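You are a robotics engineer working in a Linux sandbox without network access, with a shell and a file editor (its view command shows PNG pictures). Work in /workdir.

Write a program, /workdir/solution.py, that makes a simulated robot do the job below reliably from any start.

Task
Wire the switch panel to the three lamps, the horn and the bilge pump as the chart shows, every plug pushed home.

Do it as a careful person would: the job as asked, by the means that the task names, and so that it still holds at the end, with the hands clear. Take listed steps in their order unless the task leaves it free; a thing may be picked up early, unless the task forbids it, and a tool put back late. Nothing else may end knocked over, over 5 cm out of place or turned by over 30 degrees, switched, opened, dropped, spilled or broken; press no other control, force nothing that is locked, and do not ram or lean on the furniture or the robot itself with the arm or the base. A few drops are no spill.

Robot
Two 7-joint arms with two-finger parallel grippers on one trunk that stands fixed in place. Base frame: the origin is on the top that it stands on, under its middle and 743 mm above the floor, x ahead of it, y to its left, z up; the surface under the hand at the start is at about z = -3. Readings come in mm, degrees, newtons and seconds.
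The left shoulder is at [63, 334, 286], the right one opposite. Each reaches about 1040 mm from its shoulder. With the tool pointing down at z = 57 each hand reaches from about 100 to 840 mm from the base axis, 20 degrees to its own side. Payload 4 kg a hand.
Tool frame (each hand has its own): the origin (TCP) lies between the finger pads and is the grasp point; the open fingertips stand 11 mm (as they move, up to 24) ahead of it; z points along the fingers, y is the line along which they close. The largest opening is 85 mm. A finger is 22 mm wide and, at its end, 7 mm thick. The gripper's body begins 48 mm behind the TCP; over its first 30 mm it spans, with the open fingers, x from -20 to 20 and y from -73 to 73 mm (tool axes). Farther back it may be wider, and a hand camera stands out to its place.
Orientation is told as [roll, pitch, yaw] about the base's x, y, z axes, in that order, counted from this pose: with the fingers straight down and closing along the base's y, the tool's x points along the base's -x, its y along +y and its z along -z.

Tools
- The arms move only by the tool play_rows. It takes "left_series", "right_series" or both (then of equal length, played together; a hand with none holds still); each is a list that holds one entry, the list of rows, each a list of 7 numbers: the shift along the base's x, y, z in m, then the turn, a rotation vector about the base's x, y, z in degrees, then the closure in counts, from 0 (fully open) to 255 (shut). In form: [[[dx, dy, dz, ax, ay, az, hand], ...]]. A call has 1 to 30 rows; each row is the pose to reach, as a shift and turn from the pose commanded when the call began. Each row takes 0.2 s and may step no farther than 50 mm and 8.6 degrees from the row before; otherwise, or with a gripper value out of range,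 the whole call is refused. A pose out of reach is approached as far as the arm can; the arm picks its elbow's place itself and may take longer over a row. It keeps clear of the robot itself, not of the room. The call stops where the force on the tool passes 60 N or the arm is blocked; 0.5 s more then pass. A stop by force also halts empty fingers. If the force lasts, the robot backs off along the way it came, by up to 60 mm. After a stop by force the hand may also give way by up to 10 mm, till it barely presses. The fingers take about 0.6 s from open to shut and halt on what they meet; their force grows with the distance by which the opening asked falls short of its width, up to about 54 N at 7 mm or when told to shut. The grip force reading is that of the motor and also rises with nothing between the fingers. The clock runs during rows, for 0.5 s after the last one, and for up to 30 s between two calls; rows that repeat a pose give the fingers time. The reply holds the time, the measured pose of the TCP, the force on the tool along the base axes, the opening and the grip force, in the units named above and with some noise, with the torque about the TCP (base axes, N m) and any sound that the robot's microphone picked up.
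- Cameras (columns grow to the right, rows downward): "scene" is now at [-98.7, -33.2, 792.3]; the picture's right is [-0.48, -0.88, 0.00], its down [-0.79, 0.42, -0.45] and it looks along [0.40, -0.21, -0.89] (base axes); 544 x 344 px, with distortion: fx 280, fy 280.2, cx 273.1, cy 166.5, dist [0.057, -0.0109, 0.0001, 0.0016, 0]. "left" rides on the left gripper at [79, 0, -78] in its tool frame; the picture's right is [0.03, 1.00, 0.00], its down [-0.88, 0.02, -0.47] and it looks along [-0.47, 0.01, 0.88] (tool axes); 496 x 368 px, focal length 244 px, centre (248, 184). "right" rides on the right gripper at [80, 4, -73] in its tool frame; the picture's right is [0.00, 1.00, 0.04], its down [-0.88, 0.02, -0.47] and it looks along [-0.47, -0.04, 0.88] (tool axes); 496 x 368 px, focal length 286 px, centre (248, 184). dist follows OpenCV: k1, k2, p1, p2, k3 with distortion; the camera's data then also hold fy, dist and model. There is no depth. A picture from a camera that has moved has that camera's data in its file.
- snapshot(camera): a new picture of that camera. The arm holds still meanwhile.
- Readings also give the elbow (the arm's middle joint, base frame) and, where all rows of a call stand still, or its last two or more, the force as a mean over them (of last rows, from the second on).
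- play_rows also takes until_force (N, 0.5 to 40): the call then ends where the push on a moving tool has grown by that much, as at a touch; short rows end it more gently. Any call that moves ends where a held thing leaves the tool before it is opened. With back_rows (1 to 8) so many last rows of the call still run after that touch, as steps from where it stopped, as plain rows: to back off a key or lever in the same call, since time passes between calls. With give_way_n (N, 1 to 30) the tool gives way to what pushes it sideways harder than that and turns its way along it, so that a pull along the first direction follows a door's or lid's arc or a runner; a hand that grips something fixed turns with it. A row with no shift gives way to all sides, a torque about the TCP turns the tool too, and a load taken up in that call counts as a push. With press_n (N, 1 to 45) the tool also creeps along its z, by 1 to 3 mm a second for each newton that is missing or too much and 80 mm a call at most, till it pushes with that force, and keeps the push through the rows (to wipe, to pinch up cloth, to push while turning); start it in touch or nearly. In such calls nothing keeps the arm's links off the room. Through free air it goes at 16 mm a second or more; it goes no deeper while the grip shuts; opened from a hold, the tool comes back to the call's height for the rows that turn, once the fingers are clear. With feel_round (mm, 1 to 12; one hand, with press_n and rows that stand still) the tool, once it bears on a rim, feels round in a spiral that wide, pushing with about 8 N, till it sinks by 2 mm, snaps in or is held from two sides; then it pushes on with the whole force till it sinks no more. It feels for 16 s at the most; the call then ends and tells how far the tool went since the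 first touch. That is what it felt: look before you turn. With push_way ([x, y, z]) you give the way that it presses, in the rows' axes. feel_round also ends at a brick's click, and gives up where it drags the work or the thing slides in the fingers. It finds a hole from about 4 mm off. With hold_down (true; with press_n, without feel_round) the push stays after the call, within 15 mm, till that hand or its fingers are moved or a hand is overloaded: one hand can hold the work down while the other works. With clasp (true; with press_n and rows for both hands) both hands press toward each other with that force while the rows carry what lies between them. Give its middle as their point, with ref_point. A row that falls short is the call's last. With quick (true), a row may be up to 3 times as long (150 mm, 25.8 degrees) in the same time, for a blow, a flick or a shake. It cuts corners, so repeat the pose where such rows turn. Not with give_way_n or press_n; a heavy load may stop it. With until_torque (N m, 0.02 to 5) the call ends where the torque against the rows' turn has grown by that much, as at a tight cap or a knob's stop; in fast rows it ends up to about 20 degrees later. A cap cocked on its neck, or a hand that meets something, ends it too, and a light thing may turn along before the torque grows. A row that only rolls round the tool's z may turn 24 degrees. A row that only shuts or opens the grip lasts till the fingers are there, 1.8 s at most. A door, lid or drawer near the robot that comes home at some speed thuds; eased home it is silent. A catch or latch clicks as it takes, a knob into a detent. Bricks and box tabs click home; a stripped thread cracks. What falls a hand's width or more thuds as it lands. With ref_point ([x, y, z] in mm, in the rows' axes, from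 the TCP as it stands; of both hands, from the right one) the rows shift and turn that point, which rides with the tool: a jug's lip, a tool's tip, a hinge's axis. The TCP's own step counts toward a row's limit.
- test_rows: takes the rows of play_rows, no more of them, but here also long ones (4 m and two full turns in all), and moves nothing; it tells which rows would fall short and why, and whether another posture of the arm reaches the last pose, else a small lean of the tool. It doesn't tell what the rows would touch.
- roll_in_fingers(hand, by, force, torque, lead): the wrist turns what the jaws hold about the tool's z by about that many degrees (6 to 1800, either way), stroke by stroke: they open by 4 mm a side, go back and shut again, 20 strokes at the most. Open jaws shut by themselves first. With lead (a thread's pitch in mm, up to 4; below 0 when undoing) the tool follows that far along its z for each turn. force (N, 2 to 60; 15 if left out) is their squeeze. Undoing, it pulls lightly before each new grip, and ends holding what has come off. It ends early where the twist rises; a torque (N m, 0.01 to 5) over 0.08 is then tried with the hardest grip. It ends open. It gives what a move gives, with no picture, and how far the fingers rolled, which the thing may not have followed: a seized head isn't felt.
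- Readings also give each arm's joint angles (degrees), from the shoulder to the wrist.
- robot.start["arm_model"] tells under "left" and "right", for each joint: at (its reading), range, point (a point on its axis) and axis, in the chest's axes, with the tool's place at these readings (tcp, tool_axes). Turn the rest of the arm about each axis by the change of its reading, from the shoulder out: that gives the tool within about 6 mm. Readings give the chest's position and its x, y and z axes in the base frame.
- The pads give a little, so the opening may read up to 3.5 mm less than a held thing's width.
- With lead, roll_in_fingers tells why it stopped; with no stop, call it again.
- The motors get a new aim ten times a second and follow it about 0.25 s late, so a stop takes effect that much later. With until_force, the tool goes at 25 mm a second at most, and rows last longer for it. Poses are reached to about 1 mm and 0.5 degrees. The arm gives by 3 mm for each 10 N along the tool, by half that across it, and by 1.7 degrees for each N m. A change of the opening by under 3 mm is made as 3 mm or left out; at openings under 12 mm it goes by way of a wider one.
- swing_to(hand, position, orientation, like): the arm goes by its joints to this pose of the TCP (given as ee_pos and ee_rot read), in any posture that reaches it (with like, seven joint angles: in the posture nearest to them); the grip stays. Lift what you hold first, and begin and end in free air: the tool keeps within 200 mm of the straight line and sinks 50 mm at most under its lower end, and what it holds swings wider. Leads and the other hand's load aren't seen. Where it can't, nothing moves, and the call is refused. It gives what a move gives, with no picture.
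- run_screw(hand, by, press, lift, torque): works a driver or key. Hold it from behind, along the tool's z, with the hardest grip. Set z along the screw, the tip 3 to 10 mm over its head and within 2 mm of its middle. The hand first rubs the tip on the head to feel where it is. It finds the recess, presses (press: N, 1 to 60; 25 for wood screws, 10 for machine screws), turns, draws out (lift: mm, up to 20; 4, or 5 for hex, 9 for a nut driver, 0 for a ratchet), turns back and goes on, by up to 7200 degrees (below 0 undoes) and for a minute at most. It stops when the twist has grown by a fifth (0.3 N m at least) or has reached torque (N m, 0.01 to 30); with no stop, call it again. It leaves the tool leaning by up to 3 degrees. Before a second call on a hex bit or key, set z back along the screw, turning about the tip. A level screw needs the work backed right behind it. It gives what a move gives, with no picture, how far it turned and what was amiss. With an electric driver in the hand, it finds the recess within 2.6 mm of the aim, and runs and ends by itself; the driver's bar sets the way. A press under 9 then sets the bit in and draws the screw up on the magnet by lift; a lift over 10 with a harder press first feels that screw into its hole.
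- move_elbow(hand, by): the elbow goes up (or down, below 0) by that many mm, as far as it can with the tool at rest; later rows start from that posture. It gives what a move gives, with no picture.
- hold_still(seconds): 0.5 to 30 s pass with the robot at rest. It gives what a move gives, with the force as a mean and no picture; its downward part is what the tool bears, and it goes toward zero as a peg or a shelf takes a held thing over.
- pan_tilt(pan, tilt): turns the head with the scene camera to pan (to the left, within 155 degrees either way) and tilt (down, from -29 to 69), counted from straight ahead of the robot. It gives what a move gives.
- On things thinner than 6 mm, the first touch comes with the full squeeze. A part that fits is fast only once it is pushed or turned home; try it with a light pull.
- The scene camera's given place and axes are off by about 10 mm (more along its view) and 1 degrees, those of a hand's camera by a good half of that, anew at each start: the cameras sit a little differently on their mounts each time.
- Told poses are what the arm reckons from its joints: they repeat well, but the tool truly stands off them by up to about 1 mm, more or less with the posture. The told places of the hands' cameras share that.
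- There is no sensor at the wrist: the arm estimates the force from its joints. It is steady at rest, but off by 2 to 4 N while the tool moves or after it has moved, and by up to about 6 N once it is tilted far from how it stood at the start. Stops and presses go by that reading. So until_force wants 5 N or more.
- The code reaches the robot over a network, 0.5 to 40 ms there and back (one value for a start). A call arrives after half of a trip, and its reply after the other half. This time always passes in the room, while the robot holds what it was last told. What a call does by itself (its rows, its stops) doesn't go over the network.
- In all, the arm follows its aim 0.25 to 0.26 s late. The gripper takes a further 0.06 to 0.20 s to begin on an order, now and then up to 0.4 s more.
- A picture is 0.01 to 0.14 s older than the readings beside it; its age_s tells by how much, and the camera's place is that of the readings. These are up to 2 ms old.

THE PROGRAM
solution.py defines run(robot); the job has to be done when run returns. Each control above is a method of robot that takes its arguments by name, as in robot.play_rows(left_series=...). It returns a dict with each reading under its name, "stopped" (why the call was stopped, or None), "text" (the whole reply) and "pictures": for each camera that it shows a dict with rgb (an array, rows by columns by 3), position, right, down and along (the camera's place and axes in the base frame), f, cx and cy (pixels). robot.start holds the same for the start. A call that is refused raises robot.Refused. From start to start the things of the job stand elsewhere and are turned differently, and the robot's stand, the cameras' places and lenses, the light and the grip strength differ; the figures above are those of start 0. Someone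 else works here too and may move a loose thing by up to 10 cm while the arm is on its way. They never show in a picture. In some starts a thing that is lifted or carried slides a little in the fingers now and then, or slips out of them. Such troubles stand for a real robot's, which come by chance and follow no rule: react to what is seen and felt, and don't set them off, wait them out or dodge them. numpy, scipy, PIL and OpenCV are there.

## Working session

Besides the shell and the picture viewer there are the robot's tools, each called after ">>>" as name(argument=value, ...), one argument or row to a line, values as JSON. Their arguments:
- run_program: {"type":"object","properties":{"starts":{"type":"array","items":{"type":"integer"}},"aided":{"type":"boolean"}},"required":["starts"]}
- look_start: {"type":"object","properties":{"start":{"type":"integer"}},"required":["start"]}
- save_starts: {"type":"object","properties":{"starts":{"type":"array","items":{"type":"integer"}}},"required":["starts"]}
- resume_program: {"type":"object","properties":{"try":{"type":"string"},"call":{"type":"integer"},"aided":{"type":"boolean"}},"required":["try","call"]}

Start 0 reads:
clock: 0.0
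left_ee_pos: [459.7, -7.8, 375.5]
left_ee_rot: [0.0, 0.0, 0.0]
left_contact_force: [0.0, 0.0, 0.0]
left_moment: [0.0, 0.0, 0.0]
left_finger_gap: 85.3
left_grip_force: 0.1
left_joint angles: [39.4, 30.1, -1.4, 53.5, 0.7, 96.3, 139.5]
left_elbow: [225.8, 200.1, 650.0]
right_ee_pos: [495.4, -446.9, 317.4]
right_ee_rot: [0.0, 0.0, 0.0]
right_contact_force: [0.0, 0.0, 0.0]
right_moment: [0.0, 0.0, 0.0]
right_finger_gap: 85.3
right_grip_force: 0.1
right_joint angles: [22.5, 26.6, 59.9, 82.0, -22.9, 84.4, -143.0]
right_elbow: [242.2, -264.0, 660.1]
chest position: [0.0, 0.1, 285.9]
chest axes: [[1.0, 0.0005, 0.0], [-0.0005, 1.0, 0.0], [0.0, 0.0, 1.0]]
head pan, tilt: [-28.4, 63.2]
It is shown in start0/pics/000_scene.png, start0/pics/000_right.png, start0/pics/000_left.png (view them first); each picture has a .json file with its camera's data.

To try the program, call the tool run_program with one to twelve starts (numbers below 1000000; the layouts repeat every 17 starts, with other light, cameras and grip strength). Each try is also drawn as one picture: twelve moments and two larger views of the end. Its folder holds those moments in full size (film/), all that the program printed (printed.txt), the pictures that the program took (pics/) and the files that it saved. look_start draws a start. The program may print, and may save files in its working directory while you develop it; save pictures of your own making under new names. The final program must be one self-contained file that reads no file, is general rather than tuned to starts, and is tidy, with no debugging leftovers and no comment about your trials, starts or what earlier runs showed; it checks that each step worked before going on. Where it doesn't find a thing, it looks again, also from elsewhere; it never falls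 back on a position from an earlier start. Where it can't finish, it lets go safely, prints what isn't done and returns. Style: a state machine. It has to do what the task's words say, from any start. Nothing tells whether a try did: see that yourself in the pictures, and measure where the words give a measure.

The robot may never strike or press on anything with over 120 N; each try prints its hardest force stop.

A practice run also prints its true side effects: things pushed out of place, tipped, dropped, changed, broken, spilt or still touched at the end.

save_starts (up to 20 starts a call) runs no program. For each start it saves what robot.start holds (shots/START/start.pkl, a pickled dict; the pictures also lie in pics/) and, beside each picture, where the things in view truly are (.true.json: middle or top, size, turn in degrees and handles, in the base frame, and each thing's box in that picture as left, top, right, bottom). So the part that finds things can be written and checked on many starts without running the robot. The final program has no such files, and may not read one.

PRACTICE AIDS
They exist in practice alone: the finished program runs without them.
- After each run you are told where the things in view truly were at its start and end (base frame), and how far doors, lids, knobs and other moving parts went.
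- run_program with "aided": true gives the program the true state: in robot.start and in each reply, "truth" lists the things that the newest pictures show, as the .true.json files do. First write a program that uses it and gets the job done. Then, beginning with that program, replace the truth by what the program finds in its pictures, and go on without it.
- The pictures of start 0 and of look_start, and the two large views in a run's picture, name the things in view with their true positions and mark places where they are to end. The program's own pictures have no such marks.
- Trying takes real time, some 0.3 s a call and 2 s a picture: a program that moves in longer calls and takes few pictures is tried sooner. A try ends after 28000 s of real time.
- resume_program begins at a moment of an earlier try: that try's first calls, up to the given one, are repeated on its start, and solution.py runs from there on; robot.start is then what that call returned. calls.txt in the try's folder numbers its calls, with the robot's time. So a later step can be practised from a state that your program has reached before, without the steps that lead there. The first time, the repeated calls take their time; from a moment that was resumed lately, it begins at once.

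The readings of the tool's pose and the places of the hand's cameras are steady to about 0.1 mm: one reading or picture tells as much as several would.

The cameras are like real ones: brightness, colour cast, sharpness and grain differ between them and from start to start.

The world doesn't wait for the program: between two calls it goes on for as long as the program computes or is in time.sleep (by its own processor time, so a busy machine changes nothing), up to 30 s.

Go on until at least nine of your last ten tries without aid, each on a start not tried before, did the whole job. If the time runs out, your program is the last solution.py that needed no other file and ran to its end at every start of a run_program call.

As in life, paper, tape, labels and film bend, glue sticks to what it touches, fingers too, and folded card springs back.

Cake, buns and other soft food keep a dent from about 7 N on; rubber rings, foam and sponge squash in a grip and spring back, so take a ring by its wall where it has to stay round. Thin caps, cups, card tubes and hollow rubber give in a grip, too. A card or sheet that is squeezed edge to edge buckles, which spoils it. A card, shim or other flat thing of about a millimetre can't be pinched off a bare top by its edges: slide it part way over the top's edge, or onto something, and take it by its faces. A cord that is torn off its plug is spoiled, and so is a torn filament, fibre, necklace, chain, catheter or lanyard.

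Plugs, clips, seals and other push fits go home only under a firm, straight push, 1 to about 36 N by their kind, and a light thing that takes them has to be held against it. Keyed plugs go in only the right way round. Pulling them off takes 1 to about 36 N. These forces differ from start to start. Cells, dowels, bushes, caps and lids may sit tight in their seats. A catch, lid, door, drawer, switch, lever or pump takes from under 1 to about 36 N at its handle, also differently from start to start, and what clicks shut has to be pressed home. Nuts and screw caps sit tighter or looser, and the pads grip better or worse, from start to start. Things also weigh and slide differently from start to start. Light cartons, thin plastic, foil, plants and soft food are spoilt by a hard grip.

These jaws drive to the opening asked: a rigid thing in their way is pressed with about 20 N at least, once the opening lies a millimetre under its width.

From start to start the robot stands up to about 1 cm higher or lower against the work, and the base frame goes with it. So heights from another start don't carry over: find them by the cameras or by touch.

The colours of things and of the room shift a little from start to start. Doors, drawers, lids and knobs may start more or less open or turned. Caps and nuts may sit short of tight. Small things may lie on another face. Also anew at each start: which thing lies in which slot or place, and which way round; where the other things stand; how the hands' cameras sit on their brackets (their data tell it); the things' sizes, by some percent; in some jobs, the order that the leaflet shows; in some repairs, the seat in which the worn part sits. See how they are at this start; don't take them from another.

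```bash
cd /workdir; ls -laR . | head -50; for f in start0/pics/*.json; do echo $f; cat $f; echo; done; nproc; free -g
```

```text
.:
total 16
drwxr-xr-x  4 agent agent 4096 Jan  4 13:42 .
drwxr-xr-x 22 root  root  4096 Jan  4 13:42 ..
drwxr-xr-x  2 agent agent 4096 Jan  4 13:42 pics
drwxr-xr-x  3 agent agent 4096 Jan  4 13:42 start0

./pics:
total 8
drwxr-xr-x 2 agent agent 4096 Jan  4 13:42 .
drwxr-xr-x 4 agent agent 4096 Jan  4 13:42 ..

./start0:
total 12
drwxr-xr-x 3 agent agent 4096 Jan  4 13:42 .
drwxr-xr-x 4 agent agent 4096 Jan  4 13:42 ..
drwxr-xr-x 2 agent agent 4096 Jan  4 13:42 pics

./start0/pics:
total 856
drwxr-xr-x 2 agent agent   4096 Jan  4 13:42 .
drwxr-xr-x 3 agent agent   4096 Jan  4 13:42 ..
-rw-r--r-- 1 agent agent    192 Jan  1  1970 000_left.json
-rw-r--r-- 1 agent agent 286494 Jan  1  1970 000_left.png
-rw-r--r-- 1 agent agent    192 Jan  1  1970 000_right.json
-rw-r--r-- 1 agent agent 249898 Jan  1  1970 000_right.png
-rw-r--r-- 1 agent agent    272 Jan  1  1970 000_scene.json
-rw-r--r-- 1 agent agent 314277 Jan  1  1970 000_scene.png
start0/pics/000_left.json
{"position": [381.2, -7.6, 452.7], "right": [-0.0289, 0.9996, 0.0002], "down": [0.8795, 0.0253, 0.4752], "along": [0.475, 0.0139, -0.8799], "f": 243.8, "cx": 248.0, "cy": 184.0, "age_s": 0.04}
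start0/pics/000_right.json
{"position": [416.3, -442.6, 390.0], "right": [0.003, 0.999, -0.0441], "down": [0.88, 0.0183, 0.4747], "along": [0.4752, -0.0402, -0.879], "f": 285.9, "cx": 248.0, "cy": 184.0, "age_s": 0.048}
start0/pics/000_scene.json
{"position": [-98.7, -33.2, 792.3], "right": [-0.4751, -0.8799, 0.0], "down": [-0.7853, 0.424, -0.4512], "along": [0.3971, -0.2144, -0.8924], "f": 280.0, "cx": 273.1, "cy": 166.5, "fy": 280.2, "dist": [0.057, -0.0109, 0.0001, 0.0016, 0], "model": "radial", "age_s": 0.039}
2
               total        used        free      shared  buff/cache   available
Mem:               3           0           3           0           0           3
Swap:              0           0           0
```

View /workdir/start0/pics/000_scene.png

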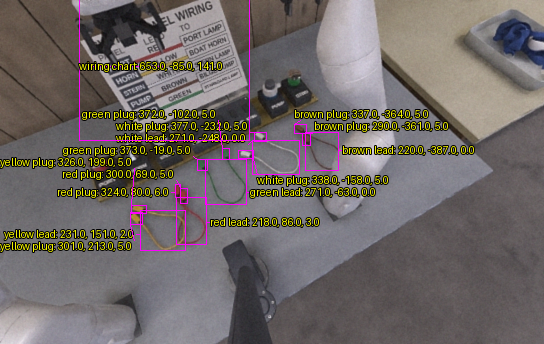

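View /workdir/start0/pics/000_right.png

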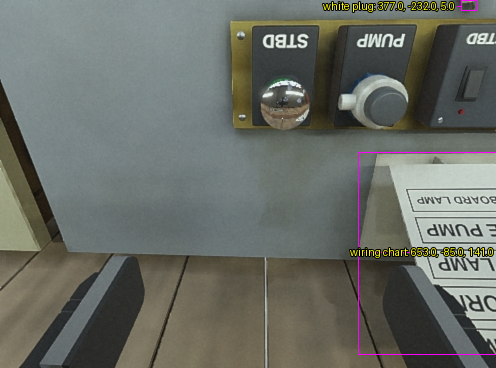

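View /workdir/start0/pics/000_left.png

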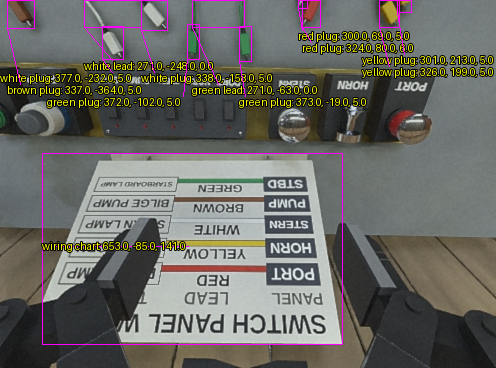

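>>> save_starts(
  starts=[0,1,2,3,4,5,6,7,8,9,10,11,12,13,14,15,16],
)

```text
shots/0: start.pkl, pics/000_scene.true.json, pics/000_right.true.json, pics/000_left.true.json
shots/1: start.pkl, pics/000_scene.true.json, pics/000_right.true.json, pics/000_left.true.json
shots/2: start.pkl, pics/000_scene.true.json, pics/000_right.true.json, pics/000_left.true.json
shots/3: start.pkl, pics/000_scene.true.json, pics/000_right.true.json, pics/000_left.true.json
shots/4: start.pkl, pics/000_scene.true.json, pics/000_right.true.json, pics/000_left.true.json
shots/5: start.pkl, pics/000_scene.true.json, pics/000_right.true.json, pics/000_left.true.json
shots/6: start.pkl, pics/000_scene.true.json, pics/000_right.true.json, pics/000_left.true.json
shots/7: start.pkl, pics/000_scene.true.json, pics/000_right.true.json, pics/000_left.true.json
shots/8: start.pkl, pics/000_scene.true.json, pics/000_right.true.json, pics/000_left.true.json
shots/9: start.pkl, pics/000_scene.true.json, pics/000_right.true.json, pics/000_left.true.json
shots/10: start.pkl, pics/000_scene.true.json, pics/000_right.true.json, pics/000_left.true.json
shots/11: start.pkl, pics/000_scene.true.json, pics/000_right.true.json, pics/000_left.true.json
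shots/12: start.pkl, pics/000_scene.true.json, pics/000_right.true.json, pics/000_left.true.json
shots/13: start.pkl, pics/000_scene.true.json, pics/000_right.true.json, pics/000_left.true.json
shots/14: start.pkl, pics/000_scene.true.json, pics/000_right.true.json, pics/000_left.true.json
shots/15: start.pkl, pics/000_scene.true.json, pics/000_right.true.json, pics/000_left.true.json
shots/16: start.pkl, pics/000_scene.true.json, pics/000_right.true.json, pics/000_left.true.json
```

```bash
cd /workdir; ls -R shots/0; cat shots/0/pics/000_scene.true.json; python3 -c "
import pickle
d=pickle.load(open('shots/0/start.pkl','rb'))
for k,v in d.items():
    if k=='pictures':
        for c,p in v.items(): print(c,{a:(b if a!='rgb' else b.shape) for a,b in p.items()})
    else: print(k,v)
import cv2,scipy,numpy,PIL;print(cv2.__version__,scipy.__version__,numpy.__version__,PIL.__version__)
"; pip list 2>/dev/null; fc-list | head; python3 --version
```

```text
shots/0:
pics
start.pkl

shots/0/pics:
000_left.json
000_left.png
000_left.true.json
000_right.json
000_right.png
000_right.true.json
000_scene.json
000_scene.png
000_scene.true.json
{"time_s": 0.0, "things": [{"name": "red lead", "centre": [218.0, 86.0, 3.0], "corners": [[160.0, 70.0, 0.0], [303.0, 88.0, 8.0], [303.0, 88.0, 8.0], [177.0, 125.0, -1.0]], "top_z": 8.0, "box": [176, 197, 206, 244]}, {"name": "red plug", "centre": [300.0, 69.0, 5.0], "size": [15.0, 15.0, 48.0], "yaw": -107.0, "tilt": 90, "foot_top_z": [-3.0, 12.0], "box": [180, 188, 187, 203]}, {"name": "red plug", "centre": [324.0, 80.0, 6.0], "size": [15.0, 15.0, 48.0], "yaw": -110.0, "tilt": 85, "foot_top_z": [-4.0, 15.0], "box": [175, 184, 180, 197]}, {"name": "yellow lead", "centre": [231.0, 151.0, 2.0], "corners": [[173.0, 131.0, 3.0], [225.0, 99.0, 4.0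], [310.0, 183.0, 5.0], [280.0, 206.0, 5.0]], "top_z": 5.0, "box": [140, 210, 185, 250]}, {"name": "yellow plug", "centre": [301.0, 213.0, 5.0], "size": [15.0, 15.0, 48.0], "yaw": -70.0, "tilt": 90, "foot_top_z": [-3.0, 12.0], "box": [130, 212, 142, 224]}, {"name": "yellow plug", "centre": [326.0, 199.0, 5.0], "size": [15.0, 15.0, 48.0], "yaw": -46.0, "tilt": 90, "foot_top_z": [-3.0, 12.0], "box": [131, 205, 146, 213]}, {"name": "white lead", "centre": [271.0, -248.0, 0.0], "corners": [[209.0, -258.0, -1.0], [240.0, -299.0, -1.0], [357.0, -241.0, 5.0], [321.0, -173.0, 5.0]], "top_z": 5.0, "box": [252, 140, 299, 174]}, {"name": "white plug", "centre": [338.0, -158.0, 5.0], "size": [15.0, 15.0, 48.0], "yaw": -50.0, "tilt": 90, "foot_top_z": [-3.0, 12.0], "box": [238, 150, 253, 158]}, {"name": "white plug", "centre": [377.0, -232.0, 5.0], "size": [15.0, 15.0, 48.0], "yaw": -67.0, "tilt": 90, "foot_top_z": [-3.0, 12.0], "box": [254, 132, 266, 141]}, {"name": "brown lead", "centre": [220.0, -387.0, 0.0], "corners": [[159.0, -410.0, -1.0], [316.0, -371.0, 5.0], [316.0, -371.0, 5.0], [171.0, -358.0, -1.0]], "top_z": 5.0, "box": [305, 132, 338, 170]}, {"name": "brown plug", "centre": [290.0, -361.0, 5.0], "size": [15.0, 15.0, 48.0], "yaw": -97.0, "tilt": 90, "foot_top_z": [-3.0, 12.0], "box": [302, 133, 310, 145]}, {"name": "brown plug", "centre": [337.0, -364.0, 5.0], "size": [15.0, 15.0, 48.0], "yaw": -70.0, "tilt": 90, "foot_top_z": [-3.0, 12.0], "box": [294, 124, 306, 133]}, {"name": "green lead", "centre": [271.0, -63.0, 0.0], "corners": [[212.0, -43.0, -1.0], [223.0, -97.0, -1.0], [350.0, -100.0, 5.0], [351.0, -23.0, 5.0]], "top_z": 5.0, "box": [205, 159, 246, 204]}, {"name": "green plug", "centre": [373.0, -19.0, 5.0], "size": [15.0, 15.0, 48.0], "yaw": -80.0, "tilt": 90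, "foot_top_z": [-3.0, 12.0], "box": [197, 159, 207, 170]}, {"name": "green plug", "centre": [372.0, -102.0, 5.0], "size": [15.0, 15.0, 48.0], "yaw": -97.0, "tilt": 90, "foot_top_z": [-3.0, 12.0], "box": [222, 148, 229, 159]}, {"name": "wiring chart", "centre": [653.0, -85.0, 141.0], "size": [396.0, 182.0, 288.0], "yaw": -88.0, "tilt": 0, "foot_top_z": [-3.0, 285.0], "box": [79, -9, 249, 140]}]}stopped None
text clock: 0.0
left_ee_pos: [459.7, -7.8, 375.5]
left_ee_rot: [0.0, 0.0, 0.0]
left_contact_force: [0.0, 0.0, 0.0]
left_moment: [0.0, 0.0, 0.0]
left_finger_gap: 85.3
left_grip_force: 0.1
left_joint angles: [39.4, 30.1, -1.4, 53.5, 0.7, 96.3, 139.5]
left_elbow: [225.8, 200.1, 650.0]
right_ee_pos: [495.4, -446.9, 317.4]
right_ee_rot: [0.0, 0.0, 0.0]
right_contact_force: [0.0, 0.0, 0.0]
right_moment: [0.0, 0.0, 0.0]
right_finger_gap: 85.3
right_grip_force: 0.1
right_joint angles: [22.5, 26.6, 59.9, 82.0, -22.9, 84.4, -143.0]
right_elbow: [242.2, -264.0, 660.1]
chest position: [0.0, 0.1, 285.9]
chest axes: [[1.0, 0.0005, 0.0], [-0.0005, 1.0, 0.0], [0.0, 0.0, 1.0]]
head pan, tilt: [-28.4, 63.2]
clock 0.0
left_ee_pos [459.7, -7.8, 375.5]
left_ee_rot [0.0, 0.0, 0.0]
left_contact_force [0.0, 0.0, 0.0]
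left_moment [0.0, 0.0, 0.0]
left_finger_gap 85.3
left_grip_force 0.1
left_joint angles [39.4, 30.1, -1.4, 53.5, 0.7, 96.3, 139.5]
left_elbow [225.8, 200.1, 650.0]
right_ee_pos [495.4, -446.9, 317.4]
right_ee_rot [0.0, 0.0, 0.0]
right_contact_force [0.0, 0.0, 0.0]
right_moment [0.0, 0.0, 0.0]
right_finger_gap 85.3
right_grip_force 0.1
right_joint angles [22.5, 26.6, 59.9, 82.0, -22.9, 84.4, -143.0]
right_elbow [242.2, -264.0, 660.1]
chest position [0.0, 0.1, 285.9]
chest axes [[1.0, 0.0005, 0.0], [-0.0005, 1.0, 0.0], [0.0, 0.0, 1.0]]
head pan, tilt [-28.4, 63.2]
scene {'position': array([-98.7, -33.2, 792.3]), 'right': array([-0.4751, -0.8799,  0.    ]), 'down': array([-0.7853,  0.424 , -0.4512]), 'along': array([ 0.3971, -0.2144, -0.8924]), 'f': 280.0, 'cx': 273.1, 'cy': 166.5, 'fy': 280.2, 'dist': array([ 0.057 , -0.0109,  0.0001,  0.0016,  0.    ]), 'model': 'radial', 'age_s': 0.039, 'rgb': (344, 544, 3)}
right {'position': array([ 416.3, -442.6,  390. ]), 'right': array([ 0.003 ,  0.999 , -0.0441]), 'down': array([0.88  , 0.0183, 0.4747]), 'along': array([ 0.4752, -0.0402, -0.879 ]), 'f': 285.9, 'cx': 248.0, 'cy': 184.0, 'age_s': 0.048, 'rgb': (368, 496, 3)}
left {'position': array([381.2,  -7.6, 452.7]), 'right': array([-2.890e-02,  9.996e-01,  2.000e-04]), 'down': array([0.8795, 0.0253, 0.4752]), 'along': array([ 0.475 ,  0.0139, -0.8799]), 'f': 243.8, 'cx': 248.0, 'cy': 184.0, 'age_s': 0.04, 'rgb': (368, 496, 3)}
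arm_model {'left': {'at': [39.4, 30.08, -1.38, 53.54, 0.69, 96.32, 139.47], 'range': [[-175.0, 175.0], [-126.0, 126.0], [-175.0, 175.0], [2.0, 145.0], [-175.0, 175.0], [-117.0, 117.0], [-175.0, 175.0]], 'point': [[60.0, 330.0, -128.3], [63.4, 334.2, 0.0], [148.9, 272.2, 182.1], [226.3, 200.4, 364.2], [379.6, 61.0, 387.5], [459.5, -7.5, 399.3], [459.5, -7.8, 231.8]], 'axis': [[0.0, 0.0, -1.0], [0.6347, 0.7727, 0.0], [0.3873, -0.3181, 0.8653], [0.6506, 0.7593, -0.012], [0.7555, -0.6456, 0.1113], [0.6497, 0.7602, -0.0001], [0.0009, -0.0009, -1.0]], 'slides': [False, False, False, False, False, False, False], 'tcp': [459.7, -7.9, 89.8], 'tool_axes': [[-1.0, -0.0002, -0.0009], [-0.0002, 1.0, -0.0009], [0.0009, -0.0009, -1.0]]}, 'right': {'at': [22.49, 26.56, 59.94, 81.98, -22.87, 84.41, -143.03], 'range': [[-175.0, 175.0], [-126.0, 126.0], [-175.0, 175.0], [2.0, 145.0], [-175.0, 175.0], [-117.0, 117.0], [-175.0, 175.0]], 'point': [[60.0, -330.0, -128.3], [62.1, -335.0, 0.0], [151.4, -304.9, 188.2], [241.6, -264.1, 373.9], [410.8, -383.9, 351.3], [495.1, -447.2, 341.0], [495.3, -447.1, 173.5]], 'axis': [[0.0, 0.0, 1.0], [-0.3825, 0.924, 0.0], [-0.4131, -0.171, -0.8945], [0.5237, 0.759, -0.387], [-0.7954, 0.5982, 0.0969], [0.6011, 0.7992, -0.0001], [-0.0004, 0.0004, 1.0]], 'slides': [False, False, False, False, False, False, False], 'tcp': [495.4, -447.1, 31.5], 'tool_axes': [[-1.0, -0.0004, -0.0004], [-0.0004, 1.0, -0.0004], [0.0004, -0.0004, -1.0]]}}
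4.12.0 1.16.1 2.3.5 12.3.0
Python 3.13.15bash: fc-list: command not found
```

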